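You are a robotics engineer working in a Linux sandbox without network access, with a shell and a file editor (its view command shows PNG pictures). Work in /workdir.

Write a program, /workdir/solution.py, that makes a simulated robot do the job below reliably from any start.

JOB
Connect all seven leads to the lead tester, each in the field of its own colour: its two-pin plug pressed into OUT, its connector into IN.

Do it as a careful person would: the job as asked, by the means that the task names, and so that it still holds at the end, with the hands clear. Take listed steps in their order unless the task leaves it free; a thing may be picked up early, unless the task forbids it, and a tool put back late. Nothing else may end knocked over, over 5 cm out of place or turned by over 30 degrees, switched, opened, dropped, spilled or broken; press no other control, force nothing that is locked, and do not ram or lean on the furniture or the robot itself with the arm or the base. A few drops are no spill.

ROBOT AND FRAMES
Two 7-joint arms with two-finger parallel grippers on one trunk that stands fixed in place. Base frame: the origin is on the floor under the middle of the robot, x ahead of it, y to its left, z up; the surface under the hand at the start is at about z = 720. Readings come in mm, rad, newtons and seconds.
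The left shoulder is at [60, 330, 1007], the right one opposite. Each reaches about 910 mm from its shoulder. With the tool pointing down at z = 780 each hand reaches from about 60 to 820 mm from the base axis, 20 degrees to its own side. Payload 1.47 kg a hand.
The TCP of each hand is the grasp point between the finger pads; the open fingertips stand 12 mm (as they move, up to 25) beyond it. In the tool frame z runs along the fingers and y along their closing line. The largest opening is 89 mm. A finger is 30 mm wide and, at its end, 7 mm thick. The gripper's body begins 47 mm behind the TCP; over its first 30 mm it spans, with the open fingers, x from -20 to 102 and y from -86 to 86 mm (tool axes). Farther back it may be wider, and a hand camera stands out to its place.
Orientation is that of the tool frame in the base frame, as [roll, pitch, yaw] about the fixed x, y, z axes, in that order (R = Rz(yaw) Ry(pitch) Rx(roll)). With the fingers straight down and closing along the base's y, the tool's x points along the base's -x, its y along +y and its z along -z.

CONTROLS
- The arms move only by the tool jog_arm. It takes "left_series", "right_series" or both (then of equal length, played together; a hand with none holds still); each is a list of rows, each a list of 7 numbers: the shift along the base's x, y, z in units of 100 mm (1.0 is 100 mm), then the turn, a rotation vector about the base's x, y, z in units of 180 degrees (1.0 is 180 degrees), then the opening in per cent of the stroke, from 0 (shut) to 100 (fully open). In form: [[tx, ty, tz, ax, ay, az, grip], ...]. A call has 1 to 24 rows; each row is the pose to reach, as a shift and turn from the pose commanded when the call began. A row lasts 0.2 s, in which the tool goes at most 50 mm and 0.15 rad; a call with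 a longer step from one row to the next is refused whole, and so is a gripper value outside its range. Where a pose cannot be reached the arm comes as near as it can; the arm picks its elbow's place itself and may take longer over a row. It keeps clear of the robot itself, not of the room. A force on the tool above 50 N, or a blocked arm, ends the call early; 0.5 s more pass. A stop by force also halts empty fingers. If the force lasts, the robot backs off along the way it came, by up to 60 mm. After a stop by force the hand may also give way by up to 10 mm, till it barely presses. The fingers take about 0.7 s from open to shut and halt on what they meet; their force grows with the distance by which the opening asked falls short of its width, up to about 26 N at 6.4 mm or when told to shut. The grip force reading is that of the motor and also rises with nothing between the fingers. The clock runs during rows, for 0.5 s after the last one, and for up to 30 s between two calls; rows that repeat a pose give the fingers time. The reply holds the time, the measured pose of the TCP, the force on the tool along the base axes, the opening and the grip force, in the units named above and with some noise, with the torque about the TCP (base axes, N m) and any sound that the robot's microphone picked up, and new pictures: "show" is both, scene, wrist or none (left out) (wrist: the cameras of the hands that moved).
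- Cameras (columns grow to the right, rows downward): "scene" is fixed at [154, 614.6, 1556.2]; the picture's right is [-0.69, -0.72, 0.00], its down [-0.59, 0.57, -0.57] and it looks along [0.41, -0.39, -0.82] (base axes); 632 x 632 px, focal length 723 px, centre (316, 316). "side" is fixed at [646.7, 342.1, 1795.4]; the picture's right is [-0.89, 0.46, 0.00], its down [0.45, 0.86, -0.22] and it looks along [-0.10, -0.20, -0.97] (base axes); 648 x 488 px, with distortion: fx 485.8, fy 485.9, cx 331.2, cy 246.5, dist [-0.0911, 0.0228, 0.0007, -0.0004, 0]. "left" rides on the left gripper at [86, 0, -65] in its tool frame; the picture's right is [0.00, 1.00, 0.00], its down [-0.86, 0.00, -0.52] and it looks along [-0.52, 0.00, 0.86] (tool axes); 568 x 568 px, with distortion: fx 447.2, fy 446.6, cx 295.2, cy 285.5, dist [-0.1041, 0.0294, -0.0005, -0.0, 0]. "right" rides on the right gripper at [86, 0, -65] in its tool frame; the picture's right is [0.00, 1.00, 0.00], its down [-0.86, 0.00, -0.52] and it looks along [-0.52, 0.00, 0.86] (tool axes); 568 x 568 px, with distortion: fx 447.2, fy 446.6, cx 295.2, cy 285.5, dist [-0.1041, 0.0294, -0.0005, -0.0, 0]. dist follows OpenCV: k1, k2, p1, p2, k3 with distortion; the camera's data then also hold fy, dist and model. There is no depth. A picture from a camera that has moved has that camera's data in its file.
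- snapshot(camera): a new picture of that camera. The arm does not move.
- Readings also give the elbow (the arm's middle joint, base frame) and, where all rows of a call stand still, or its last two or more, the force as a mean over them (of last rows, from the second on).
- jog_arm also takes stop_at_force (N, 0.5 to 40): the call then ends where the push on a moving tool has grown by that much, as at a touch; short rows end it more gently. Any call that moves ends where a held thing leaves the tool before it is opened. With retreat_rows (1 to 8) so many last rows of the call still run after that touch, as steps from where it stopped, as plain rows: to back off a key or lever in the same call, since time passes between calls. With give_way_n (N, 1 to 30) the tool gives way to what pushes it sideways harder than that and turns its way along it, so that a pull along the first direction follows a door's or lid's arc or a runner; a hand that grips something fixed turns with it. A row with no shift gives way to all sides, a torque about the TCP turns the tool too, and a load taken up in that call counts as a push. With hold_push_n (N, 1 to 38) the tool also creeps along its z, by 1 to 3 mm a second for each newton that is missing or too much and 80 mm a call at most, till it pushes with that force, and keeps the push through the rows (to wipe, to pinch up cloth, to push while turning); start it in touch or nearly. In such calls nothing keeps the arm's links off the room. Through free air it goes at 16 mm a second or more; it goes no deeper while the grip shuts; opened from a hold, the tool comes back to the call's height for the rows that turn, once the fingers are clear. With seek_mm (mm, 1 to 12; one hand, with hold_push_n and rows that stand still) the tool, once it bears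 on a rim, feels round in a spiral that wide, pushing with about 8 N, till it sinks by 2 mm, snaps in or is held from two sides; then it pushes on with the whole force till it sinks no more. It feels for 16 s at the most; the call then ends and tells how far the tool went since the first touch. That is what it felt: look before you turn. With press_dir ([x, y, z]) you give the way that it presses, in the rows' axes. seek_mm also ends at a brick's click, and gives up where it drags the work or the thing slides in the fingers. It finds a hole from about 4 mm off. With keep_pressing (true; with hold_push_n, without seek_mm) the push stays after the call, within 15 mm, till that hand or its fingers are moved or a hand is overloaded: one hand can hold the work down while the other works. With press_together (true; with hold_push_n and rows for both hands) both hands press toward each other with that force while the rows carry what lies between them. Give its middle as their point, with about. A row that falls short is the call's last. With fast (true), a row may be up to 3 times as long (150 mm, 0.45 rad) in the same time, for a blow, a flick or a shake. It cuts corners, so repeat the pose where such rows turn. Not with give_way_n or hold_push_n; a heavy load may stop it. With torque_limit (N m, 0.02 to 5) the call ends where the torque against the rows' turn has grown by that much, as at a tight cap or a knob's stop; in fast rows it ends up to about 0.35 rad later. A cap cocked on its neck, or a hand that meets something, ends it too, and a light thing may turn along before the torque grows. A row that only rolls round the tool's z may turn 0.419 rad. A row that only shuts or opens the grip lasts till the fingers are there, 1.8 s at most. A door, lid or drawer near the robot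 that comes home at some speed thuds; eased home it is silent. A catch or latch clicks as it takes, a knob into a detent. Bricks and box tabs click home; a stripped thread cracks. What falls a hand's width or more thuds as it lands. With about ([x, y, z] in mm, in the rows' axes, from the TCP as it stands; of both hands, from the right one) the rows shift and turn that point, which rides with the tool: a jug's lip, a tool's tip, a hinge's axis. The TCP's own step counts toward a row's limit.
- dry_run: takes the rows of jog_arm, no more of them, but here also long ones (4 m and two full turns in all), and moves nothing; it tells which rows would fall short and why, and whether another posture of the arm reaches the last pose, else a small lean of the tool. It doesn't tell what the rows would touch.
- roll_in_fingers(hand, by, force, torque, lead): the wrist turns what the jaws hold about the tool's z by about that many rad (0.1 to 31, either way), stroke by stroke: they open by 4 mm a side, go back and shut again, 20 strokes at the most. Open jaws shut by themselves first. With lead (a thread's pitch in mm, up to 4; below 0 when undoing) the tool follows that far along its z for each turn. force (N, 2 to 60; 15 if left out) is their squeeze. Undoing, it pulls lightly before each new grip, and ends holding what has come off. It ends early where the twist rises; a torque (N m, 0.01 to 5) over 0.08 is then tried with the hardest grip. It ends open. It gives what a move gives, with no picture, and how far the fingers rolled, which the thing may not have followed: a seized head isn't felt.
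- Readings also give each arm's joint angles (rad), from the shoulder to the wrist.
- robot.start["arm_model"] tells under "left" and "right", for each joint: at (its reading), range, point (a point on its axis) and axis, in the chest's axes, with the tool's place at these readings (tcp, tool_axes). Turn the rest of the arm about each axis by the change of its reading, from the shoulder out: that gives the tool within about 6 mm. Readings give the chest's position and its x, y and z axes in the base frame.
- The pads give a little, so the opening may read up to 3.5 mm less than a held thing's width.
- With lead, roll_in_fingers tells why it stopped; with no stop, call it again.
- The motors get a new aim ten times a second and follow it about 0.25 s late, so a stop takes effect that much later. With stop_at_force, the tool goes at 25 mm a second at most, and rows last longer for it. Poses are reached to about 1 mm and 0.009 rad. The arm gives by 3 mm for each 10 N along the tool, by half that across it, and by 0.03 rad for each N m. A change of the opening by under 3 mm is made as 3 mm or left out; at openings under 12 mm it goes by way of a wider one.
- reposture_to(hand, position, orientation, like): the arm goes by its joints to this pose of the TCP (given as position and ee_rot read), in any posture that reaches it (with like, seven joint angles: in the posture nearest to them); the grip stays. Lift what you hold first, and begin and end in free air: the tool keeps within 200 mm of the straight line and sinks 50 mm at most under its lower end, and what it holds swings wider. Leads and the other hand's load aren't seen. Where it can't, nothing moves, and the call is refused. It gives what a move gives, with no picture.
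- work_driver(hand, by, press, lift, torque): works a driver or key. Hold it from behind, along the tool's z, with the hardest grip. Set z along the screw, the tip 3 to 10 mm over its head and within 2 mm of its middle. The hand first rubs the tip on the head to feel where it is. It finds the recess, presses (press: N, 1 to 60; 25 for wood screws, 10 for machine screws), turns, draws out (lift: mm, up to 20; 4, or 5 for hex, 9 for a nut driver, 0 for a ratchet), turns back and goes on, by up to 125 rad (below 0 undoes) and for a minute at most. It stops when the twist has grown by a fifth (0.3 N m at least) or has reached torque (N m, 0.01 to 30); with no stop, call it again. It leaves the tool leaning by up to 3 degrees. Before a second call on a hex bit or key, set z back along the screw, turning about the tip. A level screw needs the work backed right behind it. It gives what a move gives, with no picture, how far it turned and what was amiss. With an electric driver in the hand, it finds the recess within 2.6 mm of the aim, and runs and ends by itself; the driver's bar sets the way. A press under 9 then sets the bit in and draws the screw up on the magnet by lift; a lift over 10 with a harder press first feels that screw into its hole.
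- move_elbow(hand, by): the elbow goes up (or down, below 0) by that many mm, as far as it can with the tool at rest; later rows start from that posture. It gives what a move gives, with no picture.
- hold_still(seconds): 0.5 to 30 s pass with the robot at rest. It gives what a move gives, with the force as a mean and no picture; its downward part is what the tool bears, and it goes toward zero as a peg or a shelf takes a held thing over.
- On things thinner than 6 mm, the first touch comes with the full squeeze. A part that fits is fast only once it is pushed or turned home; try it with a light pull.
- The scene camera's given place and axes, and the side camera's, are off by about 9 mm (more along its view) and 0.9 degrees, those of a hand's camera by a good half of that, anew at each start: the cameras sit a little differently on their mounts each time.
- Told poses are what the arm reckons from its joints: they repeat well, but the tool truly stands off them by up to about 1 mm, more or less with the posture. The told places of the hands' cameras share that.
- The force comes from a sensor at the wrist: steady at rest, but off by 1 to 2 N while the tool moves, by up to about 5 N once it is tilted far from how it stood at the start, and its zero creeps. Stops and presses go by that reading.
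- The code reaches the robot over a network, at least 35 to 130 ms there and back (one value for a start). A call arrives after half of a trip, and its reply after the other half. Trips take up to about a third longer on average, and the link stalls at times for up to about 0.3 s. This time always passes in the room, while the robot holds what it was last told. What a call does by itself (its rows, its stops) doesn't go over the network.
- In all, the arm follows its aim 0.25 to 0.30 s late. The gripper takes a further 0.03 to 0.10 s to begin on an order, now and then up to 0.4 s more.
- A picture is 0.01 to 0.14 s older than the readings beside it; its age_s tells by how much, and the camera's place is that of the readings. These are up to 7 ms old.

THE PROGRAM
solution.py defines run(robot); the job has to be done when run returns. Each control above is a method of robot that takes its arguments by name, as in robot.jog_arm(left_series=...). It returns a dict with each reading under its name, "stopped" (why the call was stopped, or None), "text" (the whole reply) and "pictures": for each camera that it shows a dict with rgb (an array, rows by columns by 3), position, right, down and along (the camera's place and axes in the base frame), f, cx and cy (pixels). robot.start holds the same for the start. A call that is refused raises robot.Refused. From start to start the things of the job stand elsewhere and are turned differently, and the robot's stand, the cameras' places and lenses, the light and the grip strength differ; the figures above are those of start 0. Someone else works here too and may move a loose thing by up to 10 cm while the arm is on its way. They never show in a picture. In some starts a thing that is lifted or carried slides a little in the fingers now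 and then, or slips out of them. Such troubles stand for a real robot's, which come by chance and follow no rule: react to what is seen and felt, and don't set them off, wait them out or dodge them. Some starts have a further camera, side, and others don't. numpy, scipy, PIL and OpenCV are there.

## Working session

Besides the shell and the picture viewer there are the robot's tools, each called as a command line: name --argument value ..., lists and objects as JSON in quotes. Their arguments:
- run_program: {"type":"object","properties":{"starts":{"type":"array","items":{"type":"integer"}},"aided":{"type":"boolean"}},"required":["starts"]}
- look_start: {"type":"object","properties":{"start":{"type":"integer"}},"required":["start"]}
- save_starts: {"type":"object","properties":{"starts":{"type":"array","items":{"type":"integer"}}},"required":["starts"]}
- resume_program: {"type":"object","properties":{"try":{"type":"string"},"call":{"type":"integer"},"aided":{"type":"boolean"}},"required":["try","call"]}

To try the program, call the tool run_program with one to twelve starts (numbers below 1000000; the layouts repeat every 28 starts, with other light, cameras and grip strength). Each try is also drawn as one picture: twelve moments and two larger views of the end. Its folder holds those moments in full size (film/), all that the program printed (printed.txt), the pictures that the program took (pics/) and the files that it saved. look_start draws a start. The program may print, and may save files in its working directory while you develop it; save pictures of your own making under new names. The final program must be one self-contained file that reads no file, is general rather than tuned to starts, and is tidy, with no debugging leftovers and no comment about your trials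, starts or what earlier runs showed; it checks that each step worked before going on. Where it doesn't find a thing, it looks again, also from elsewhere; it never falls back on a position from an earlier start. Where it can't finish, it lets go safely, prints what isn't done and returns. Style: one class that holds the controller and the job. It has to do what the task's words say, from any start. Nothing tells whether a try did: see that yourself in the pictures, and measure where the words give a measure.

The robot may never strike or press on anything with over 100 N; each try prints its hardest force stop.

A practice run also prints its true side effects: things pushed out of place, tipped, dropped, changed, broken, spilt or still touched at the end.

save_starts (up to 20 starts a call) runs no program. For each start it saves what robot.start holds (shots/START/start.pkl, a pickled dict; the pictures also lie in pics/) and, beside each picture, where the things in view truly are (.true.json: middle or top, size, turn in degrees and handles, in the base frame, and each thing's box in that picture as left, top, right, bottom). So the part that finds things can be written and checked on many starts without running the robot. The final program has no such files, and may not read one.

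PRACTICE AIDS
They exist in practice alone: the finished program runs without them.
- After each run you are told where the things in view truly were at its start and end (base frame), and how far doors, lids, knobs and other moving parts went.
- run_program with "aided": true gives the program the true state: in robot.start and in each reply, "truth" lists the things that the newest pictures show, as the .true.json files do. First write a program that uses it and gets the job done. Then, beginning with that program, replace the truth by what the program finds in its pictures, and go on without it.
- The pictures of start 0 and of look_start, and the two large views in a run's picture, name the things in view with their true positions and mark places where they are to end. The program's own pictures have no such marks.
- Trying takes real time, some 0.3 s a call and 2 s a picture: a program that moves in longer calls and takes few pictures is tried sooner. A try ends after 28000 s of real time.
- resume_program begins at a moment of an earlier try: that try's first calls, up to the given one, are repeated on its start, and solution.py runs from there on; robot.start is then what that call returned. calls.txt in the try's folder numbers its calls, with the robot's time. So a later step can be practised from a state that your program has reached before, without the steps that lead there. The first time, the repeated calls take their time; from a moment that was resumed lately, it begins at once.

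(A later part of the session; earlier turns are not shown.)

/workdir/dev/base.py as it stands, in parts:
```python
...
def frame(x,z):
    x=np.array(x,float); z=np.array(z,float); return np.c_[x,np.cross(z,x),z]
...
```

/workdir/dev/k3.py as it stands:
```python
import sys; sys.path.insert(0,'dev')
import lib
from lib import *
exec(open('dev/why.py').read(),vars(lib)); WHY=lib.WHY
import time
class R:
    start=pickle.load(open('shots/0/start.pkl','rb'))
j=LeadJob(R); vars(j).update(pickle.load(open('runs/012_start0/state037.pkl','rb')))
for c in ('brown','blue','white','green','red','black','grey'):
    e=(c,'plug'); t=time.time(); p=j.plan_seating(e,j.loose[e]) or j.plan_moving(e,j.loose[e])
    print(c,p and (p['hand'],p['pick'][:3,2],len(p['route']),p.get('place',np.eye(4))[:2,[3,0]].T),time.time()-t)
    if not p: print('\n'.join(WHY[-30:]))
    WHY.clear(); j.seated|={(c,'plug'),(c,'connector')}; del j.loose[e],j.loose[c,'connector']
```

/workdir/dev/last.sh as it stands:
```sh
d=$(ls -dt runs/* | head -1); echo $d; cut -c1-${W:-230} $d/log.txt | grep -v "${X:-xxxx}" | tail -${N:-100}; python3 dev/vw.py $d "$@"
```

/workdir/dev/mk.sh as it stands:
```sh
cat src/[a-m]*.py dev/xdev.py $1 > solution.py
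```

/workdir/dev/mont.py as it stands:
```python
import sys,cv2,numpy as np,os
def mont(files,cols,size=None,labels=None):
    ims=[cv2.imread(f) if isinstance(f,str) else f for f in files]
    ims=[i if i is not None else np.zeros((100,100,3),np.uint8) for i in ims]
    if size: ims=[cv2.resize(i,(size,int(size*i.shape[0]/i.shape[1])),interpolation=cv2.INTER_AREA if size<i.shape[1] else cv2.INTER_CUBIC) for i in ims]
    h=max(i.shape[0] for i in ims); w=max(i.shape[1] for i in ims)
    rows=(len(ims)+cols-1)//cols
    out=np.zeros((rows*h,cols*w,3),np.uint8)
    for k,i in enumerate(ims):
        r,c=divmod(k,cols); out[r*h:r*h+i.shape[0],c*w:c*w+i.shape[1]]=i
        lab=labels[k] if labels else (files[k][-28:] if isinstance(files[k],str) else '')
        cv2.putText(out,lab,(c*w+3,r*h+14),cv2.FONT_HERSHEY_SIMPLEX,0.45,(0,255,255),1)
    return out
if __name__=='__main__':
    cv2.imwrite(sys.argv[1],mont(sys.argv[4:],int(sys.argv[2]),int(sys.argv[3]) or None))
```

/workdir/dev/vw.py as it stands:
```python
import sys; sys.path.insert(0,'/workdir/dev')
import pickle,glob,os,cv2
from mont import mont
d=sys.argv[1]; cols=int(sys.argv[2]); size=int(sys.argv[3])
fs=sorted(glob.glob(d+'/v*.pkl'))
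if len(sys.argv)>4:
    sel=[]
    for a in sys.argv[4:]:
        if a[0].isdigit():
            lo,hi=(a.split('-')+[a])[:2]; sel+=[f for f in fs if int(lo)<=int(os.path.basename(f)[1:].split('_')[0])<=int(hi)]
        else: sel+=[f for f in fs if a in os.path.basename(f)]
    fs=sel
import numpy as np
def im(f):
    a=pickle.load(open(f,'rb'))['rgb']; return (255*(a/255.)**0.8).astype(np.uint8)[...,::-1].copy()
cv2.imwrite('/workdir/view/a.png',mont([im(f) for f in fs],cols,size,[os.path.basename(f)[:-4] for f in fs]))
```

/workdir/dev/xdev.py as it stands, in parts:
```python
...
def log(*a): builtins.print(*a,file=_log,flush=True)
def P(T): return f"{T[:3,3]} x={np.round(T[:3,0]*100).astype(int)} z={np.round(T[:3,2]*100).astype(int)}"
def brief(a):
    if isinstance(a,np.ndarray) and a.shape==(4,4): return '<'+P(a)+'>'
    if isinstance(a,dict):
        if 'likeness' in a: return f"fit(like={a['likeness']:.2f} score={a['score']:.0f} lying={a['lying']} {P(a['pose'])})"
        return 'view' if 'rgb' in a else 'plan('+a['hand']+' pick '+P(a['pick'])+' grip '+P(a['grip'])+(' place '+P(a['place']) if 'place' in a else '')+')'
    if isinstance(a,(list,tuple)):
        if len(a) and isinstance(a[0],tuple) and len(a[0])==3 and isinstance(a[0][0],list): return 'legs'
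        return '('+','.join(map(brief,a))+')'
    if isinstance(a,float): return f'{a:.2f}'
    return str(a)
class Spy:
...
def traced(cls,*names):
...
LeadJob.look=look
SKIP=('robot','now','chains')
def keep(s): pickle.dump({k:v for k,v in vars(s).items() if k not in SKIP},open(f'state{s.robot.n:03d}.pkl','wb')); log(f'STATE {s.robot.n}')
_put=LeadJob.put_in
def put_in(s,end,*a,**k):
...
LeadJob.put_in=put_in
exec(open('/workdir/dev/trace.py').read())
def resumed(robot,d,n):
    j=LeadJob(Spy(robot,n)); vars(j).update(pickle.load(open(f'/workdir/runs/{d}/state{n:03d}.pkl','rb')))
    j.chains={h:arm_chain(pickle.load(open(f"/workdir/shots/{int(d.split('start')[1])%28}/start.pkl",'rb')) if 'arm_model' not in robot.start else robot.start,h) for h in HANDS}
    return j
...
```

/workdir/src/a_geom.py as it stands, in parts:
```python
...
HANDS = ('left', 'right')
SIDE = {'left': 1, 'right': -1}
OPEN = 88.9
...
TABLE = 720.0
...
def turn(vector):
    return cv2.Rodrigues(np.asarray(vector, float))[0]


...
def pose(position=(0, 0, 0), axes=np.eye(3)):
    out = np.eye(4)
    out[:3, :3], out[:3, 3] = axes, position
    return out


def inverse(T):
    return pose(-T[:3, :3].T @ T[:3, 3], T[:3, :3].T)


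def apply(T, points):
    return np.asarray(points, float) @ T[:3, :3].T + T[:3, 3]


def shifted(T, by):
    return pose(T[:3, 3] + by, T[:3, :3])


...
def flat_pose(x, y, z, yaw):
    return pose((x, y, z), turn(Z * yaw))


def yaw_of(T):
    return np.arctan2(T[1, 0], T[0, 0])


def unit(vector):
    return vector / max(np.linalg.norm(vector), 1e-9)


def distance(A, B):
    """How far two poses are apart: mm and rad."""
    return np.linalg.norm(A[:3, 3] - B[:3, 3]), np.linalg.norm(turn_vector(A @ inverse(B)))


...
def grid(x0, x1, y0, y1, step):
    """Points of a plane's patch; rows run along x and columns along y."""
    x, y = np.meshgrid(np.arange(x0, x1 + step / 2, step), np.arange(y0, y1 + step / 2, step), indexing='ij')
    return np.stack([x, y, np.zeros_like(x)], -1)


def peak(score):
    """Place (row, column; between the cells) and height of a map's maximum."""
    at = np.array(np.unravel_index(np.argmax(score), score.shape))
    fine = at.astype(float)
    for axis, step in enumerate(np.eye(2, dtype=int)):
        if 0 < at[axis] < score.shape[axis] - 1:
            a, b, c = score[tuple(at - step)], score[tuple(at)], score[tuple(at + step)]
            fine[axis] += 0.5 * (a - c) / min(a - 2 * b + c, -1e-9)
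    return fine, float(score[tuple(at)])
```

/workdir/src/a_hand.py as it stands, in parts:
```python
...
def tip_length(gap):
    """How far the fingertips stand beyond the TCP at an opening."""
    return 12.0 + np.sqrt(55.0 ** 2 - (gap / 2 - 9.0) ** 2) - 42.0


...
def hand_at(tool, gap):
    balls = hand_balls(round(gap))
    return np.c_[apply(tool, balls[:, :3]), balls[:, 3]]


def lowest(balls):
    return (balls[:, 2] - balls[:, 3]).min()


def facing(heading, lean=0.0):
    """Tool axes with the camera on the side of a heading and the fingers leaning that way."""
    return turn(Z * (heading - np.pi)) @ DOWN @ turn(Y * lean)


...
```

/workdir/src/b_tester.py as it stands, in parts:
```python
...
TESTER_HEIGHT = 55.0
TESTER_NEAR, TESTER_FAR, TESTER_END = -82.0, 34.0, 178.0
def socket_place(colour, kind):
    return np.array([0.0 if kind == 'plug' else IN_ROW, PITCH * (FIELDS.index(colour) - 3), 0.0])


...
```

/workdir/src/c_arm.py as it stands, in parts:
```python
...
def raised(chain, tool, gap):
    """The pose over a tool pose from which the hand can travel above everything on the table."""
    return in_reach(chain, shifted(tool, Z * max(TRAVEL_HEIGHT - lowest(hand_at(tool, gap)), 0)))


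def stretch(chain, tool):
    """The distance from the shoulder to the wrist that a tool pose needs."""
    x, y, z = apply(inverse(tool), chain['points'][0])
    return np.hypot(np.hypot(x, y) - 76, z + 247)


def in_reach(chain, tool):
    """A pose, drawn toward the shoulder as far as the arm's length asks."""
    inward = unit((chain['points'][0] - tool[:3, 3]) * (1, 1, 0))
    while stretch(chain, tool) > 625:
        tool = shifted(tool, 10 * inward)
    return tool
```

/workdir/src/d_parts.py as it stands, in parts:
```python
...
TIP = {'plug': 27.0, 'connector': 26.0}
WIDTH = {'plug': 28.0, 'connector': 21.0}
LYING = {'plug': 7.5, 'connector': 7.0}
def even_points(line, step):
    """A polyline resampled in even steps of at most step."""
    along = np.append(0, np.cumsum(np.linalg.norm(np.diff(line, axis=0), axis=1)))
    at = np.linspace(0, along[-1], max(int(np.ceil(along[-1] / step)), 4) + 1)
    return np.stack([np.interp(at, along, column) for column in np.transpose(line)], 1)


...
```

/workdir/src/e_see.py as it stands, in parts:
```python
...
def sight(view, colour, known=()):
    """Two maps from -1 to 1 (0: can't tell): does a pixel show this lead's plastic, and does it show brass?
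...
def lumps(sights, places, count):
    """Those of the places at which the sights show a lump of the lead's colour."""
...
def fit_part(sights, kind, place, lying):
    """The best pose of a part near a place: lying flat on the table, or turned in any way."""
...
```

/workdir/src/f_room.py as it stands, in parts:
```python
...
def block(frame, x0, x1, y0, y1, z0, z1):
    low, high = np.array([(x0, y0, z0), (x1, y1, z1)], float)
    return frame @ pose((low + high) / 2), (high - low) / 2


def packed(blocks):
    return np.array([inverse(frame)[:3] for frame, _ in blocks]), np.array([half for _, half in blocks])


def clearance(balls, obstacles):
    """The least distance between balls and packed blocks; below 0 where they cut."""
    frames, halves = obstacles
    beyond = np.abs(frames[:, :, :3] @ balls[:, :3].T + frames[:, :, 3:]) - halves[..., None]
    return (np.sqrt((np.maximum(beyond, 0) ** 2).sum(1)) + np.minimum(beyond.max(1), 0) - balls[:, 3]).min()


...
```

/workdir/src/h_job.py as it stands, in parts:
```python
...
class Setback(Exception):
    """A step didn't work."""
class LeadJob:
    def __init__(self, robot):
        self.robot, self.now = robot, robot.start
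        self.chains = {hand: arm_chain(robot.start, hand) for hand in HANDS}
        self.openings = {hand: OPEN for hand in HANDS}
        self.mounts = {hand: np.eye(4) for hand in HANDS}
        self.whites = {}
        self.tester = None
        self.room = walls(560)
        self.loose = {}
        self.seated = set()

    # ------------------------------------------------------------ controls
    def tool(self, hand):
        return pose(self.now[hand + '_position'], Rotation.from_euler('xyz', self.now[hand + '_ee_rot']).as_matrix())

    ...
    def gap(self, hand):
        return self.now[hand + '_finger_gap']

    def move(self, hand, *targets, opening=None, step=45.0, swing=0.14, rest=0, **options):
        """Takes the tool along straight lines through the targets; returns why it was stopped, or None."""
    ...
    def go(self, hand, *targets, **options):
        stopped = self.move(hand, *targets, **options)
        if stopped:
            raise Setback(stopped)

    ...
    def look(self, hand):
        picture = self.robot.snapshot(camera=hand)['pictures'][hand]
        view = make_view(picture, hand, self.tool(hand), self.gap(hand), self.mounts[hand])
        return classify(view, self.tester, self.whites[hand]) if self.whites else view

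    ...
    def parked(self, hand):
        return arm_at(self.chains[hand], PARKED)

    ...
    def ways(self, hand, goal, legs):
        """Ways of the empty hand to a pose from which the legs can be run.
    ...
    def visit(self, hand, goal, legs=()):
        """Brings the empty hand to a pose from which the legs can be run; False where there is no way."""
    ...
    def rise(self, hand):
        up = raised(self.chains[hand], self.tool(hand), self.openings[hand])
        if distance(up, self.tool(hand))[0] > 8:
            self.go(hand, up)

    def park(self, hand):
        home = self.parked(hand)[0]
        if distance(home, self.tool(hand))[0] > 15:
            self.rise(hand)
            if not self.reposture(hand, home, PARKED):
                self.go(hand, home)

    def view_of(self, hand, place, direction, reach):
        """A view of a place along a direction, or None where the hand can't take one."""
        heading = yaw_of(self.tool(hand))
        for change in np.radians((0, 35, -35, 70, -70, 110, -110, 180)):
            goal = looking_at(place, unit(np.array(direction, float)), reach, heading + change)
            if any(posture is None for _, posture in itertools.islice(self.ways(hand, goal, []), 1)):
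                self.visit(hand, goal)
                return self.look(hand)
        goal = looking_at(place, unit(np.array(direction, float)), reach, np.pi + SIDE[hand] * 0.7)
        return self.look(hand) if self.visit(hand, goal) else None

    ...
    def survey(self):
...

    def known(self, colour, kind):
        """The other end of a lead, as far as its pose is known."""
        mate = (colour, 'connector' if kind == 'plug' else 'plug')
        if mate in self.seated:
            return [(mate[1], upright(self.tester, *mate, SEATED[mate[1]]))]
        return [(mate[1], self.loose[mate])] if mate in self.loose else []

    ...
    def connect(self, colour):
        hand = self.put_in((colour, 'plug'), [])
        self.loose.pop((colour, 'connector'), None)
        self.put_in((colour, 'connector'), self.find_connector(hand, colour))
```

```bash
cd /workdir; cat > dev/e9.py <<'E'
def run(robot):
    j=resumed(robot,'012_start0',37)
    for c in ('brown','blue','white','green','red','black','grey'):
        try:
            j.connect(c)
            j.view_of('left' if j.tool('left')[0,3]>j.tool('right')[0,3] else 'right',apply(j.tester,(-30,0,60)),(0.8,0,-1),420)
        except Exception: log(traceback.format_exc()); break
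E
sh dev/mk.sh dev/e9.py
```

```text
(no output)
```

resume_program --try "011_start0" --call 37 --aided true

```text
start 0: the program ran to its end; ended at 236 s after 96 calls; force stops 0; side effects: blue lead connector is still touched; picture: runs/013_start0/film.png
truly, at the start (base frame, mm): black lead middle [629.0, -224.0, 723.0]; black lead plug middle [604.0, -115.0, 727.0], turned 0.0 degrees; black lead connector middle [656.0, -117.0, 727.0], turned 0.0 degrees; red lead middle [720.0, 462.0, 723.0]; red lead plug middle [767.0, 360.0, 727.0], turned -142.0 degrees; red lead connector middle [806.0, 393.0, 727.0], turned -142.0 degrees; white lead middle [477.0, -208.0, 723.0]; white lead plug middle [449.0, -100.0, 727.0], turned 1.0 degrees; white lead connector middle [501.0, -101.0, 727.0], turned 1.0 degrees; blue lead middle [368.0, 503.0, 723.0]; blue lead plug middle [403.0, 397.0, 727.0], turned -148.0 degrees; blue lead connector middle [447.0, 426.0, 727.0], turned -148.0 degrees; brown lead middle [802.0, 78.0, 723.0]; brown lead plug middle [758.0, 181.0, 727.0], turned 10.0 degrees; brown lead connector middle [809.0, 188.0, 727.0], turned 10.0 degrees; green lead middle [695.0, 386.0, 723.0]
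truly, at the end (base frame, mm): black lead middle [629.0, -224.0, 723.0]; black lead plug middle [604.0, -115.0, 727.0], turned 0.0 degrees; black lead connector middle [656.0, -117.0, 727.0], turned 0.0 degrees; red lead middle [720.0, 462.0, 723.0]; red lead plug middle [767.0, 360.0, 727.0], turned -142.0 degrees; red lead connector middle [806.0, 393.0, 727.0], turned -142.0 degrees; white lead middle [477.0, -208.0, 723.0]; white lead plug middle [449.0, -100.0, 727.0], turned 1.0 degrees; white lead connector middle [501.0, -101.0, 727.0], turned 2.0 degrees; blue lead middle [570.0, 164.0, 881.0]; blue lead plug middle [581.0, 145.0, 785.0], turned 100.0 degrees; blue lead connector middle [521.0, 136.0, 796.0], turned 100.0 degrees; brown lead middle [604.0, 136.0, 823.0]; brown lead plug middle [589.0, 98.0, 785.0], turned 100.0 degrees; brown lead connector middle [534.0, 89.0, 787.0], turned 100.0 degrees; green lead middle [695.0, 386.0, 723.0]
```

```bash
cd /workdir; X=' jog .*\]$' W=250 N=150 sh dev/last.sh 8 200 | cut -c1-250; grep -c . runs/013_start0/log.txt
```

```text
runs/013_start0
>put_in (brown,plug) ()
STATE 37
>plan_moving (brown,plug) <[758.1 180.5 727.5] x=[-14  99   0] z=[  0   0 100]>
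<plan_moving plan(left pick [758.3 178.5 746.8] x=[-14  99   0] z=[   0    0 -100] grip [-2.   0.  19.3] x=[100   0   0] z=[   0    0 -100] place [413.5 117.1 727.4] x=[-34  94   0] z=[  0   0 100]) [0.2s]
>take (brown,plug) plan(left pick [758.3 178.5 746.8] x=[-14  99   0] z=[   0    0 -100] grip [-2.   0.  19.3] x=[100   0   0] z=[   0    0 -100] place [413.5 117.1 727.4] x=[-34  94   0] z=[  0   0 100]) ()
    #38 rep r n=0 t=51 real=0.4/1 p=[202.5, -417.3, 1121.0] F=[0.1, 0.1, 0.4] gap=88.9 q=[-0.555, -1.054, 0.002, 2.353, 0.003, 1.799, -2.004]
    #41 look left plug:[758.0, 181.0, 727.0] yaw 10.0 tilt 90 connector:[809.0, 188.0, 727.0] yaw 10.0 tilt 90
>fit_near (view) brown plug [758.1 180.5 727.5]
<fit_near fit(like=0.78 score=879 lying=True [759.3 180.8 727.5] x=[-17  99   0] z=[  0   0 100]) [0.3s]
    #52 look left plug:[412.0, 120.0, 728.0] yaw -3.0 tilt 89 connector:[551.0, -69.0, 727.0] yaw -94.0 tilt 90
    #54 look left plug:[412.0, 120.0, 728.0] yaw -3.0 tilt 89 connector:[551.0, -69.0, 727.0] yaw -94.0 tilt 90
>fit_near (view,view) brown plug [413.5 117.1 727.4]
<fit_near fit(like=0.77 score=1803 lying=True [413.1 120.1 727.5] x=[  5 100   0] z=[  0   0 100]) [0.5s]
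>take (brown,plug) plan(right pick [411.9  98.1 747.4] x=[ 3 50 87] z=[  5  86 -50] grip [-22.    0.   19.9] x=[50  0 87] z=[ 87   0 -50]) (view,view)
    #56 rep l n=0 t=92 real=1.2/19 p=[202.9, 417.9, 1121.2] F=[0.1, -0.3, -0.1] gap=88.9 q=[-0.56, -1.049, 0.002, 2.349, 0.005, 1.799, -2.012]
    #57 rep r n=0 t=95 real=0.7/20 p=[411.8, 98.3, 1018.9] F=[2.2, -0.3, -2.6] gap=88.9 q=[0.424, -0.068, 0.276, 2.258, 1.492, 0.7, -1.944]
    #59 look right plug:[412.0, 120.0, 728.0] yaw -3.0 tilt 89 connector:[551.0, -69.0, 727.0] yaw -94.0 tilt 90
>fit_near (view,view,view) brown plug [413.1 120.1 727.5]
<fit_near fit(like=0.61 score=2173 lying=True [412.4 120.  727.5] x=[  5 100   0] z=[  0   0 100]) [0.7s]
    #64 look right plug:[413.0, 119.0, 778.0] yaw -4.0 tilt 89 connector:[551.0, -69.0, 727.0] yaw -94.0 tilt 90
>press_in right (brown,plug) <[-22.    0.   19.9] x=[50  0 87] z=[ 87   0 -50]>
    #67 look right plug:[590.0, 98.0, 848.0] yaw 99.0 tilt 1 connector:[477.0, 60.0, 746.0] yaw 79.0 tilt 47
    #69 jog r n=2 t=118 real=3.0/35 p=[568.2, 94.5, 804.1] F=[2.0, -0.3, -1.2] gap=28.1 q=[0.822, 0.635, -0.127, 1.81, -0.85, 0.297, -1.81] the right tool went since the first touch: [-1.4, -0.8, -17.6] heard: snap stopped in row 2 (right hand): it s
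<put_in right [36.8s]
>find_connector right brown
    #74 look right plug:[589.0, 98.0, 785.0] yaw 100.0 tilt 0 connector:[482.0, 50.0, 750.0] yaw 127.0 tilt 53
    #76 look right plug:[589.0, 98.0, 785.0] yaw 100.0 tilt 0 connector:[482.0, 50.0, 750.0] yaw 127.0 tilt 53
    #78 look right plug:[589.0, 98.0, 785.0] yaw 100.0 tilt 0 connector:[482.0, 50.0, 750.0] yaw 127.0 tilt 53
    #80 look right plug:[589.0, 98.0, 785.0] yaw 100.0 tilt 0 connector:[482.0, 50.0, 750.0] yaw 127.0 tilt 53
>fit_near (view,view,view,view) brown connector [481.8  50.2 748.7]
<fit_near fit(like=0.70 score=2744 lying=False [481.7  50.3 748.8] x=[-45 -64 -62] z=[-77  -7  63]) [0.9s]
<find_connector (view,view) [6.8s]
>put_in (brown,connector) (view,view)
STATE 80
>take (brown,connector) plan(right pick [476.5  61.7 772.6] x=[-86 -50   1] z=[ 23 -40 -89] grip [-19.8   0.   18.3] x=[71  0 71] z=[ 71   0 -71]) (view,view)
    #82 look right plug:[589.0, 98.0, 785.0] yaw 100.0 tilt 0 connector:[482.0, 50.0, 750.0] yaw 127.0 tilt 53
>fit_near (view,view,view) brown connector [481.7  50.3 748.8]
<fit_near fit(like=0.66 score=1851 lying=False [481.6  50.6 748.3] x=[-45 -64 -63] z=[ 67  22 -71]) [0.7s]
    #87 look right plug:[589.0, 98.0, 785.0] yaw 100.0 tilt 0 connector:[481.0, 51.0, 823.0] yaw 119.0 tilt 52
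>press_in right (brown,connector) <[-19.8   0.   18.3] x=[71  0 71] z=[ 71   0 -71]>
    #89 look right plug:[589.0, 98.0, 785.0] yaw 100.0 tilt 0 connector:[534.0, 88.0, 847.0] yaw 98.0 tilt 2
    #91 jog r n=2 t=156 real=6.4/60 p=[515.2, 85.6, 803.2] F=[2.0, -0.8, -1.8] gap=20.8 q=[0.929, 0.532, -0.127, 1.986, -1.827, 0.442, -0.794] the right tool went since the first touch: [-1.3, -0.6, -14.5] heard: snap stopped in row 2 (right hand): i
<put_in right [17.8s]
    #96 look right plug:[589.0, 98.0, 785.0] yaw 100.0 tilt 0 connector:[534.0, 89.0, 787.0] yaw 100.0 tilt 0
>put_in (blue,plug) ()
STATE 96
>take (blue,plug) plan(left pick [392.3 417.  747.4] x=[ 27 -42  87] z=[ 46 -73 -50] grip [-22.    0.   19.9] x=[50  0 87] z=[ 87   0 -50]) ()
    #97 rep r n=0 t=165 real=0.7/63 p=[203.2, -417.5, 1121.0] F=[-0.1, 0.0, 0.2] gap=88.9 q=[-0.559, -1.051, 0.003, 2.351, 0.005, 1.798, -2.009]
    #99 look left plug:[403.0, 397.0, 727.0] yaw -148.0 tilt 90 connector:[447.0, 426.0, 727.0] yaw -148.0 tilt 90
>fit_near (view) blue plug [404.  398.4 727.5]
<fit_near fit(like=0.89 score=934 lying=True [403.8 396.9 727.5] x=[ 53 -85   0] z=[  0   0 100]) [0.3s]
    #104 look left plug:[404.0, 399.0, 777.0] yaw -148.0 tilt 90 connector:[447.0, 426.0, 727.0] yaw -148.0 tilt 90
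>press_in left (blue,plug) <[-22.    0.   19.9] x=[50  0 87] z=[ 87   0 -50]>
    #107 look left plug:[581.0, 147.0, 848.0] yaw 101.0 tilt 0 connector:[463.0, 206.0, 750.0] yaw 175.0 tilt 53
    #109 jog l n=2 t=189 real=5.1/81 p=[560.8, 141.7, 805.8] F=[1.4, -0.8, -0.6] gap=28.1 q=[0.03, 0.344, 0.328, 2.238, -1.405, 0.344, -1.358] the left tool went since the first touch: [-0.6, 0.0, -12.5] heard: snap stopped in row 2 (left hand): it s
<put_in left [22.2s]
>find_connector left blue
    #114 look left plug:[581.0, 145.0, 785.0] yaw 100.0 tilt 0 connector:[463.0, 204.0, 753.0] yaw 128.0 tilt 54
    #116 look left plug:[581.0, 145.0, 785.0] yaw 100.0 tilt 0 connector:[463.0, 204.0, 753.0] yaw 128.0 tilt 54
    #118 look left plug:[581.0, 145.0, 785.0] yaw 100.0 tilt 0 connector:[463.0, 204.0, 753.0] yaw 128.0 tilt 54
    #120 look left plug:[581.0, 145.0, 785.0] yaw 100.0 tilt 0 connector:[463.0, 204.0, 753.0] yaw 128.0 tilt 54
>fit_near (view,view,view,view) blue connector [463.2 205.4 751.7]
<fit_near fit(like=0.82 score=3065 lying=False [463.2 205.1 752.7] x=[-78  15 -60] z=[-43 -83  35]) [0.9s]
<find_connector (view,view) [7.4s]
>put_in (blue,connector) (view,view)
STATE 120
>take (blue,connector) plan(left pick [459.3 185.8 771.9] x=[87  0 49] z=[ 34  72 -61] grip [-11.4   0.   25.1] x=[-98   0 -21] z=[ 21   0 -98]) (view,view)
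    #122 rep l n=0 t=212 real=1.2/94 p=[478.6, 146.7, 1047.0] F=[0.0, 0.0, -0.4] gap=88.4 q=[0.557, 0.091, 0.283, 1.892, -0.846, 1.616, 1.223]
    #124 look left plug:[581.0, 145.0, 785.0] yaw 100.0 tilt 0 connector:[463.0, 204.0, 753.0] yaw 128.0 tilt 54
>fit_near (view,view,view) blue connector [463.2 205.1 752.7]
<fit_near fit(like=0.84 score=2014 lying=False [464.2 204.3 752.3] x=[-82  15 -56] z=[ 41  83 -38]) [0.7s]
    #129 look left plug:[581.0, 145.0, 785.0] yaw 100.0 tilt 0 connector:[462.0, 204.0, 827.0] yaw 120.0 tilt 52
>press_in left (blue,connector) <[-11.4   0.   25.1] x=[-98   0 -21] z=[ 21   0 -98]>
    #131 look left plug:[581.0, 145.0, 785.0] yaw 100.0 tilt 0 connector:[525.0, 137.0, 847.0] yaw 104.0 tilt 3
    #133 jog l n=2 t=236 real=10.0/116 p=[497.1, 131.4, 802.1] F=[0.2, 0.2, 2.0] gap=20.8 q=[0.651, 0.567, 0.201, 2.512, -2.157, 1.56, 3.047] the left tool went since the first touch: [-4.6, 0.2, -8.0] stopped in row 2 (left hand): it sank and bears 
<press_in SETBACK not in
<put_in SETBACK not in
Traceback (most recent call last):
  File "solution.py", line 1284, in run
    j.connect(c)
    ~~~~~~~~~^^^
  File "solution.py", line 1216, in connect
    self.put_in((colour, 'connector'), self.find_connector(hand, colour))
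    ~~~~~~~~~~~^^^^^^^^^^^^^^^^^^^^^^^^^^^^^^^^^^^^^^^^^^^^^^^^^^^^^^^^^^
  File "solution.py", line 1252, in g
    try: r=f(s,*a,**k)
           ~^^^^^^^^^^
  File "solution.py", line 1270, in put_in
    s._colour=end[0]; keep(s); return _put(s,end,*a,**k)
                                      ~~~~^^^^^^^^^^^^^^
  File "solution.py", line 1209, in put_in
    self.press_in(hand, end, plan['grip'])
    ~~~~~~~~~~~~~^^^^^^^^^^^^^^^^^^^^^^^^^
  File "solution.py", line 1252, in g
    try: r=f(s,*a,**k)
           ~^^^^^^^^^^
  File "solution.py", line 1174, in press_in
    raise Setback('not in')
<run_path>.Setback: not in

162
```

```bash
cd /workdir; python3 dev/vw.py runs/013_start0 6 260 52 54 59 67 74 78 82 87 89 96 107 114 118 120 124 129 131
```

```text
(no output)
```

View /workdir/view/a.png

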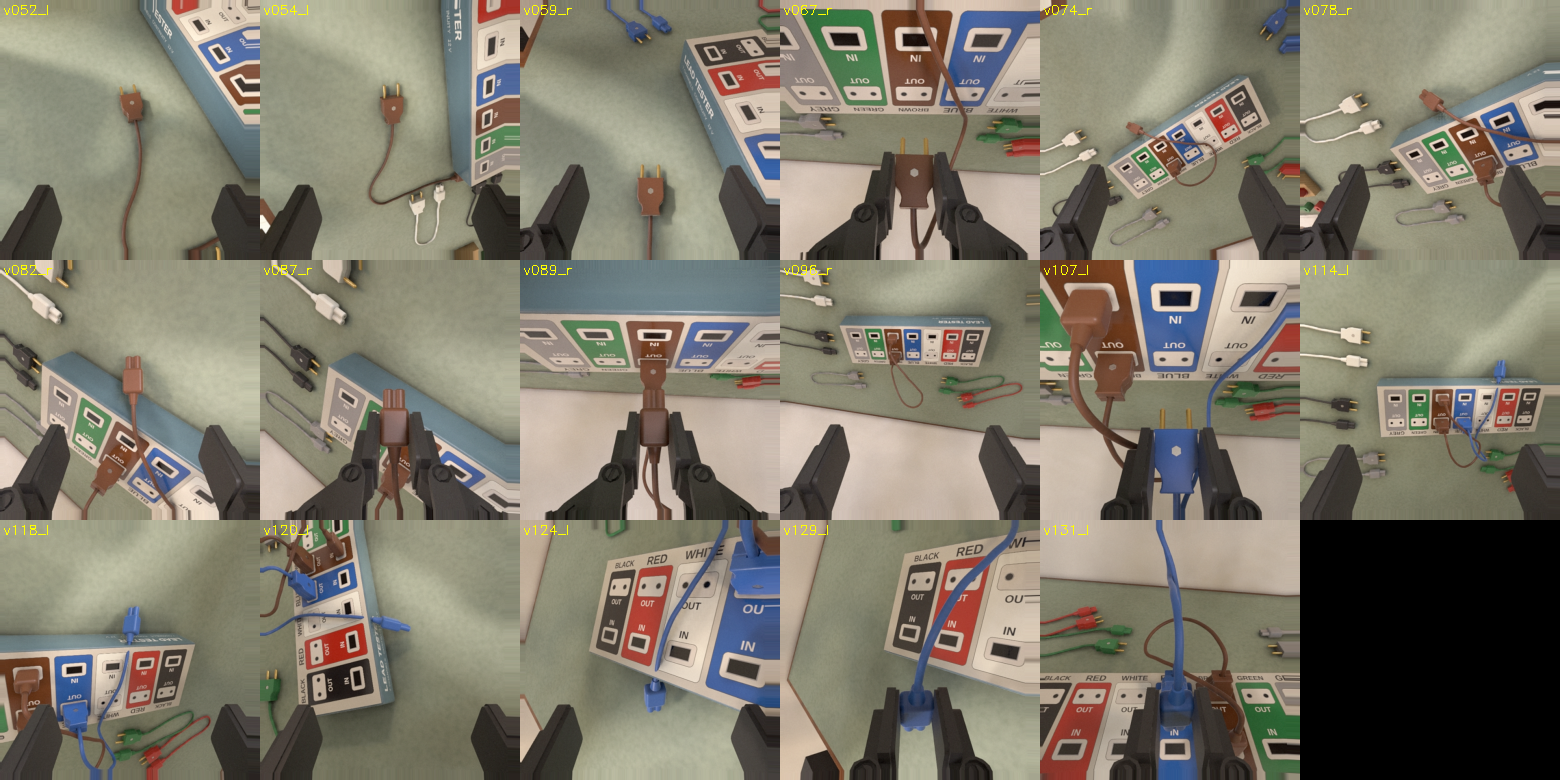

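```bash
cd /workdir; cat > src/g_grips.py <<'E'


# ---------------------------------------------------------------- grips and routes
# A grip is the tool's pose in the part's frame. The fingers slant in from the cord's end of a part, so that the hand
# clears the table where the part lies and the tester where it stands upright.

FINGER_FRONT = {'plug': 7.0, 'connector': 8.5}
SEATED = {'plug': 10.0, 'connector': 12.0}
HANGING = TABLE + 370
# Kinds of grip, the best first. In degrees: the slant, the hand's place round the part (0: over its broad face),
# and the hand's turn about its own axis (0: the camera is on the tip's side).
SEATING_GRIPS = {'plug': [(60, 0, 0), (52, 0, 0), (44, 0, 0)],
                 'connector': [(45, 0, 0), (55, 0, 0), (36, 0, 0), (65, 0, 0), (28, 0, 0),
                               (56, 90, 0), (56, -90, 0), (66, 90, 0), (66, -90, 0)]}
MOVING_GRIPS = [(slant, round_part, spin) for round_part in (0, 90) for slant, spin in
                ((0, 0), (0, 180), (20, 0), (-20, 180), (40, 0), (20, 180), (-20, 0), (58, 0), (40, 180))]


def slanted_grip(slant, front, depth, gap):
    """Fingers at a slant to the part; they end at x = front, and their lowest corners lie at z = depth."""
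    x, z = X * np.cos(slant) + Z * np.sin(slant), X * np.sin(slant) - Z * np.cos(slant)
    end = X * (front - 15 * x[0]) + Z * (depth + 15 * abs(x[2]))
    return pose(end - tip_length(gap) * z, np.c_[x, np.cross(z, x), z])


def rolled(part, degrees):
    return part @ pose(axes=turn(X * np.radians(degrees)))


def spun(frame, degrees):
    return frame @ pose(axes=turn(Z * np.radians(degrees)))


def upright(tester, colour, kind, height):
    """The pose of a part that stands over its socket at a height, its upper face toward the robot."""
    return tester @ pose(socket_place(colour, kind) + Z * height, np.c_[-Z, -Y, -X])


def part_block(kind, part):
    return block(part, -30, TIP[kind], -WIDTH[kind] / 2, WIDTH[kind] / 2, -LYING[kind], LYING[kind])


def way_in(pick, reach):
    """The pose from which the open fingers come down round a part."""
    return shifted(pick, unit(Z - pick[:3, 1] * pick[2, 1]) * reach)


def turning_route(places, first, last, long_way):
    """Poses through places, with the fingers down and the camera's heading going evenly from first to last."""
    change = (last - first + np.pi) % (2 * np.pi) - np.pi
    change -= long_way * np.sign(change) * 2 * np.pi
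    places = even_points(np.array(places), 80)
    return [pose(place, facing(first + change * share)) for place, share in zip(places, np.linspace(0, 1, len(places)))]
E
python3 - <<'E'
s=open('/workdir/src/h_job.py').read()
a=s.index("    def known(self")
s=s[:a]+'''    # ------------------------------------------------------------ finding an end

    def sights(self, views, end):
        """What views tell of an end, with the lead's other end blanked out where it is known to be."""
        mate = (end[0], 'connector' if end[1] == 'plug' else 'plug')
        known = [(mate[1], upright(self.tester, *mate, SEATED[mate[1]]))] if mate in self.seated else []
        return [sight(view, end[0], known) for view in views]

    def best_fits(self, views, end, room, count):
        """Fits of an end to the lumps of its colour among some places, the likeliest first."""
        sights, fits = self.sights(views, end), []
        for lump in lumps(sights, room[room[:, 2] > TABLE + 4], count):
            flat, free = (fit_part(sights, end[1], lump, lying) for lying in (True, False))
            fits.append(flat if flat['score'] > 0.95 * free['score'] else free)
        return sorted((fit for fit in fits if fit['likeness'] > 0.15), key=lambda fit: -fit['likeness'])

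    def fit_near(self, views, end, place):
        """The pose of an end that views show near a place, or None."""
        fits = self.best_fits(views, end, box_points(48, 48, -40, 40, 4) + place, 2)
        return fits[0]['pose'] if fits and fits[0]['likeness'] > 0.35 else None

    def look_closely(self, end, place):
        """Looks from two sides for an end at a place, and notes it if it is there."""
        hand = self.handy(place)
        views = [self.view_of(hand, place, self.tester[:3, :3] @ (0.25, side * 0.45, -1), 260)
                 for side in (SIDE[hand], -SIDE[hand])]
        self.recent = [view for view in views if view]
        part = self.fit_near(self.recent, end, place)
        if part is not None:
            self.loose[end] = part
        return part is not None

    def locate(self, end, guess):
        """Looks for an end: round a guess first, then all over the table."""
        hand, axes = self.handy(guess), self.tester[:3, :3]
        for everywhere in (False, True):
            if everywhere:
                views, room = self.survey(), box_points(370, 600, 8, 120, 7) + (610, 80, TABLE)
            else:
                views = [self.view_of(hand, guess + axes @ (0, side * 70, 0), axes @ (0.2, -side * 0.1, -1), 400)
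                         for side in (-SIDE[hand], SIDE[hand])]
                room = box_points(220, 280, 8, 90, 6) + np.append(guess[:2], TABLE)
            for fit in self.best_fits([view for view in views if view], end, room, 4)[:2]:
                if self.look_closely(end, fit['pose'][:3, 3]):
                    return
        raise Setback('it is not in sight')

    # ------------------------------------------------------------ planning how to handle an end

    def picks(self, end, part, grips, rolls, skews, bite):
        """Ways to take a part, the best first; bite: how far (mm) the fingers must reach over its sides."""
        kind, solids, found = end[1], packed(self.solids(None, end)), []
        for (rank, (slant, round_part, spin)), roll, skew, face in itertools.product(enumerate(grips), rolls, skews, (0, 180)):
            width, half = (2 * LYING[kind], WIDTH[kind] / 2) if round_part else (WIDTH[kind], LYING[kind])
            askew = rolled(spun(rolled(part, face + round_part), skew), roll)
            for depth in np.arange(-half - 3, half - bite - width / 2 * np.sin(np.radians(abs(roll))), 1.0):
                grip = spun(slanted_grip(np.radians(slant), FINGER_FRONT[kind] + max(20 - abs(slant), 0) / 4, depth, width), spin)
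                pick = askew @ grip
                hands = [hand for hand in HANDS if stretch(self.chains[hand], pick) < 642]
                if pick[2, 2] > -0.45 or not hands:
                    break
                if all(clearance(hand_at(pick, gap), solids) > 0.9 for gap in (width, width + 14)):
                    cost = 0.5 * rank + abs(roll) / 6 + abs(skew) / 6 + (depth + half) / 3
                    found += [{'hand': hand, 'pick': pick, 'width': width, 'grip': rolled(np.eye(4), round_part) @ grip,
                               'level grip': grip, 'cost': cost + stretch(self.chains[hand], pick) / 300} for hand in hands]
                    break
        return sorted(found, key=lambda plan: plan['cost'])

    def free_side(self, colour):
        """The side of a field (1: left) on which there are fewer leads in the way."""
        y = socket_place(colour, 'plug')[1]
        crowd = sum(1 / (socket_place(done, 'plug')[1] - y) for done, _ in self.seated if done != colour)
        return -np.sign(crowd) if crowd else (1 if y > 0 else -1)

    def hanging_routes(self, hand, pick, drop, heading):
        """Routes that lift a lead by its plug till it hangs free, and bring it round the tester over a place."""
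        top = in_reach(self.chains[hand], pose(np.append(pick[:2, 3], HANGING), facing(yaw_of(pick))))
        x, y, _ = apply(inverse(self.tester), top[:3, 3])
        places = [top[:3, 3], (max(drop[0], 320), drop[1], HANGING)]
        if x > -160 and self.seated:
            places.insert(1, np.append(apply(self.tester, (-180, np.sign(y) * max(abs(y), TESTER_END + 30), 0))[:2], HANGING))
        return [[shifted(pick, 50 * Z)] + turning_route(places, yaw_of(pick), heading, long_way) for long_way in (False, True)]

    def seating_routes(self, end, plan):
        """Routes from where a part is picked up to a stand over its socket."""
        (colour, kind), pick = end, plan['pick']
        over = upright(self.tester, colour, kind, TIP[kind] + 45) @ plan['grip']
        if kind == 'connector':
            lifted, gate = shifted(pick, Z * max(TABLE + 135 - pick[2, 3], 40)), shifted(over, self.tester[:3, :3] @ (-50, 0, 10))
            return [[lifted, gate, over]]
        gate = shifted(over, self.tester[:3, :3] @ (-60, 0, 45))
        drops = [apply(self.tester, socket_place(*end) + (x, self.free_side(colour) * y, 0)) for x, y in LANDINGS]
        return [route + [gate, over] for drop in drops for route in self.hanging_routes(plan['hand'], pick, drop, yaw_of(over))]

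    def completed(self, end, plan, route, last_legs):
        """The plan with a route, if the arm can run it; last_legs: (target, opening) that follow it."""
        hand, width = plan['hand'], plan['width']
        solids = packed(self.solids(hand, end))
        legs = [([plan['pick']], width + 14, solids), (route, width, solids)] + [([at], gap, solids) for at, gap in last_legs]
        return dict(plan, route=route, legs=legs) if any(self.ways(hand, way_in(plan['pick'], 70), legs)) else None

    def plan_seating(self, end, part):
        """A plan that brings a part to its socket, or None."""
        kind = end[1]
        for plan in self.picks(end, part, SEATING_GRIPS[kind], (0,) if kind == 'plug' else (0, 12, -12), (0,), 12)[:20]:
            home = upright(self.tester, *end, SEATED[kind] + 1) @ plan['grip']
            if stretch(self.chains[plan['hand']], home) < 635:
                for route in self.seating_routes(end, plan):
                    whole = self.completed(end, plan, route, [(home, plan['width']), (home @ pose(-60 * Z), plan['width'] + 8)])
                    if whole:
                        return whole
        return None

    def resting_places(self, end):
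        """Free places in front of the tester from which a part could be taken to its socket."""
        colour, kind = end
        socket, side = socket_place(colour, 'plug'), self.free_side(colour)
        if kind == 'plug':
            spots = [(x, y, heading) for x in (-170, -220) for y in (0, -70, 70, -140, 140) for heading in (-100, 100)]
            spots.sort(key=lambda spot: abs(spot[1] - socket[1] / 2) - spot[0] + np.sign(spot[2]) * socket[1])
        else:
            spots = [(x, socket[1] + side * y, 180 - side * y / 4) for x in (-220, -180) for y in (60, 0, 120, -60)]
        others = packed([part_block(key[1], part) for key, part in self.loose.items() if key[0] != colour] + self.room[1:])
        for x, y, heading in spots:
            place = self.tester @ flat_pose(x, y, LYING[kind] - TESTER_HEIGHT, np.radians(heading))
            if (place[0, 3] > 300 and clearance(np.c_[apply(place, ((0, 0, 0), (-70, 0, 0))), (55, 55)], others) > 0
                    and self.plan_seating(end, place)):
                yield place

    def plan_moving(self, end, part):
        """A plan that lays a part where it can be taken well, or None."""
        plans = self.picks(end, part, MOVING_GRIPS, (0, 8, -8, 15, -15), (0, 15, -15), 4)[:20]
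        for place in itertools.islice(self.resting_places(end), 4 if plans else 0):
            for plan in plans:
                pick, down = plan['pick'], shifted(place @ plan['level grip'], 6 * Z)
                down = shifted(down, Z * max(TABLE + 3 - lowest(hand_at(down, plan['width'])), 0))
                if end[1] == 'plug':
                    routes = self.hanging_routes(plan['hand'], pick, apply(place, -190 * X), yaw_of(down))
                else:
                    routes = [[shifted(pick, Z * max(TABLE + 135 - pick[2, 3], 40))]]
                for route in routes:
                    whole = self.completed(end, plan, route + [shifted(down, 40 * Z), down], [(shifted(down, 70 * Z), 40)])
                    if whole:
                        return dict(whole, place=place[:3, 3])
        return None

    # ------------------------------------------------------------ handling an end

    def take(self, end, plan):
        """Looks at a part once more from over it, and grips it."""
        hand, width, before = plan['hand'], plan['width'], self.loose.pop(end)
        self.guesses[end] = before[:3, 3]
        self.visit(hand, way_in(plan['pick'], 70), plan['legs'])
        part = self.fit_near(self.recent + [self.look(hand)], end, before[:3, 3])
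        if part is None:
            raise Setback('it has moved')
        part = min(part, rolled(part, 180), key=lambda part: distance(part, before)[1])
        if (np.array(distance(part, before)) > (8, 0.35)).any():
            self.loose[end] = part
            raise Setback('it has moved')
        pick = part @ inverse(before) @ plan['pick']
        pick = shifted(pick, Z * max(TABLE + 1 - lowest(hand_at(pick, width)), 0))
        self.go(hand, way_in(pick, 25), opening=width + 14, step=15)
        self.go(hand, pick, stop_at_force=8)
        self.go(hand, opening=0)
        if not -2 < self.gap(hand) - width < (4 if 'place' in plan else 1.5):
            raise Setback('the fingers have not got it')

    def let_go(self, hand):
        self.move(hand, opening=min(self.gap(hand) + 14, OPEN))
        self.move(hand, way_in(self.tool(hand), 60), step=20)
        self.move(hand, raised(self.chains[hand], self.tool(hand), OPEN), opening=OPEN)

    def press_in(self, end, plan):
        """Feels for the socket and presses the held part home."""
        hand, grip, kind = plan['hand'], plan['grip'], end[1]
        self.look(hand)
        for reach in (4, 9):
            self.go(hand, upright(self.tester, *end, TIP[kind] + reach + 1) @ grip, step=20)
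            self.move(hand, rest=1, hold_push_n=24, press_dir=[0, 0, -1], seek_mm=reach)
            if 'heard: snap' in self.now['text']:
                return True
            self.go(hand, shifted(self.tool(hand), 22 * Z), step=8)
        return False

    def seat(self, end, plan):
        hand = plan['hand']
        self.go(hand, *plan['route'], step=35)
        if not self.press_in(end, plan):
            self.go(hand, *plan['route'][::-1], shifted(plan['pick'], 8 * Z), step=35)
            raise Setback('it does not go in')
        self.seated.add(end)
        self.go(hand, opening=plan['width'] + 8)
        self.go(hand, self.tool(hand) @ pose(-60 * Z), step=20)
        self.go(hand, raised(self.chains[hand], self.tool(hand), OPEN), opening=OPEN)

    def lay_down(self, end, plan):
        hand = plan['hand']
        self.go(hand, *plan['route'][:-1], step=35)
        self.move(hand, plan['route'][-1], stop_at_force=5)
        self.let_go(hand)
        self.guesses[end] = plan['place']
        self.look_closely(end, plan['place'])

    def advance(self, colour):
        """Does the next step for a lead."""
        end = (colour, 'connector' if (colour, 'plug') in self.seated else 'plug')
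        in_front = apply(self.tester, socket_place(colour, 'plug') + (-120, 0, -40))
        if end not in self.loose:
            self.locate(end, self.guesses.get(end, in_front))
        plan = self.plan_seating(end, self.loose[end]) or self.plan_moving(end, self.loose[end])
        if not plan:
            raise Setback('the hands cannot get at it')
        try:
            self.take(end, plan)
            self.recent = []
            self.loose.pop((colour, 'connector'), None)
            (self.lay_down if 'place' in plan else self.seat)(end, plan)
        except Setback:
            self.recent = []
            self.let_go(plan['hand'])
            raise
'''
s=s.replace("""        self.seated = set()
""","""        self.guesses = {}
        self.recent = []
        self.seated = set()
""")
s=s.replace('''    def view_of(self''','''    def handy(self, place):
        """The hand to look at a place with: the one that is out already, if it is not too far."""
        return min(HANDS, key=lambda hand: np.linalg.norm(place - self.chains[hand]['points'][0]) - 150 * self.is_out(hand))

    def view_of(self''')
s=s.replace('''    def park(self, hand):
        home = self.parked(hand)[0]
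        if distance(home, self.tool(hand))[0] > 15:
            self.rise(hand)
''','''    def is_out(self, hand):
        return distance(self.parked(hand)[0], self.tool(hand))[0] > 15

    def park(self, hand):
        if self.is_out(hand):
            home = self.parked(hand)[0]
            self.rise(hand)
''')
open('/workdir/src/h_job.py','w').write(s)
s=open('/workdir/src/a_geom.py').read()
s=s.replace('''def peak(''','''def box_points(half_x, half_y, z0, z1, step):
    """A list of points that fill a box."""
    return (grid(-half_x, half_x, -half_y, half_y, step)[:, :, None] + Z * np.arange(z0, z1 + 1, step)[:, None]).reshape(-1, 3)


def peak(''')
open('/workdir/src/a_geom.py','w').write(s)
s=open('/workdir/src/g_grips.py').read()
s=s.replace("HANGING = TABLE + 370\n","HANGING = TABLE + 370\nLANDINGS = ((-210, 190), (-230, 110), (-230, 40))\n")
open('/workdir/src/g_grips.py','w').write(s)
s=open('/workdir/dev/xdev.py').read()
a=s.index("_put=LeadJob.put_in"); b=s.index("exec(open")
s=s[:a]+'''_put=LeadJob.advance
def advance(s,colour):
    s._colour=colour; keep(s); return _put(s,colour)
LeadJob.advance=advance
'''+s[b:]
s=s.replace("SKIP=('robot','now','chains')","SKIP=('robot','now','chains','recent')")
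s=s.replace("' grip '+P(a['grip'])+(' place '+P(a['place'])","' grip '+P(a['grip'])+f\" w={a['width']} cost={a['cost']:.1f}\"+(' place '+str(a['place'])")
s=s.replace("isinstance(a,(list,tuple)):\n","isinstance(a,(list,tuple)):\n        if len(a) and isinstance(a[0],dict) and 'rgb' in a[0]: return f'{len(a)}views'\n")
s=s.replace("    return str(a)","    if isinstance(a,np.ndarray) and a.size>20: return 'array'\n    return str(a)")
open('/workdir/dev/xdev.py','w').write(s)
E
cat > dev/trace.py <<'E'
traced(LeadJob,'best_fits','locate','take','press_in','advance','take_stock')
E
cat > dev/e9.py <<'E'
def run(robot):
    j=resumed(robot,'012_start0',37)
    for c in ('brown','blue','white','green','red','black','grey'):
        for k in range(7):
            if (c,'connector') in j.seated: break
            try: j.advance(c)
            except Setback as e: pass
            except Exception: log(traceback.format_exc()); return
        else: return
    j.view_of('left',apply(j.tester,(-30,0,60)),(0.8,0,-1),420)
E
sh dev/mk.sh dev/e9.py; python3 dev/k3.py 2>&1 | tail -20
```

```text
Traceback (most recent call last):
  File "/workdir/dev/k3.py", line 11, in <module>
    print(c,p and (p['hand'],p['pick'][:3,2],len(p['route']),p.get('place',np.eye(4))[:2,[3,0]].T),time.time()-t)
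                                                             ~~~~~~~~~~~~~~~~~~~~~~~~^^^^^^^^^^
IndexError: too many indices for array: array is 1-dimensional, but 2 were indexed
```

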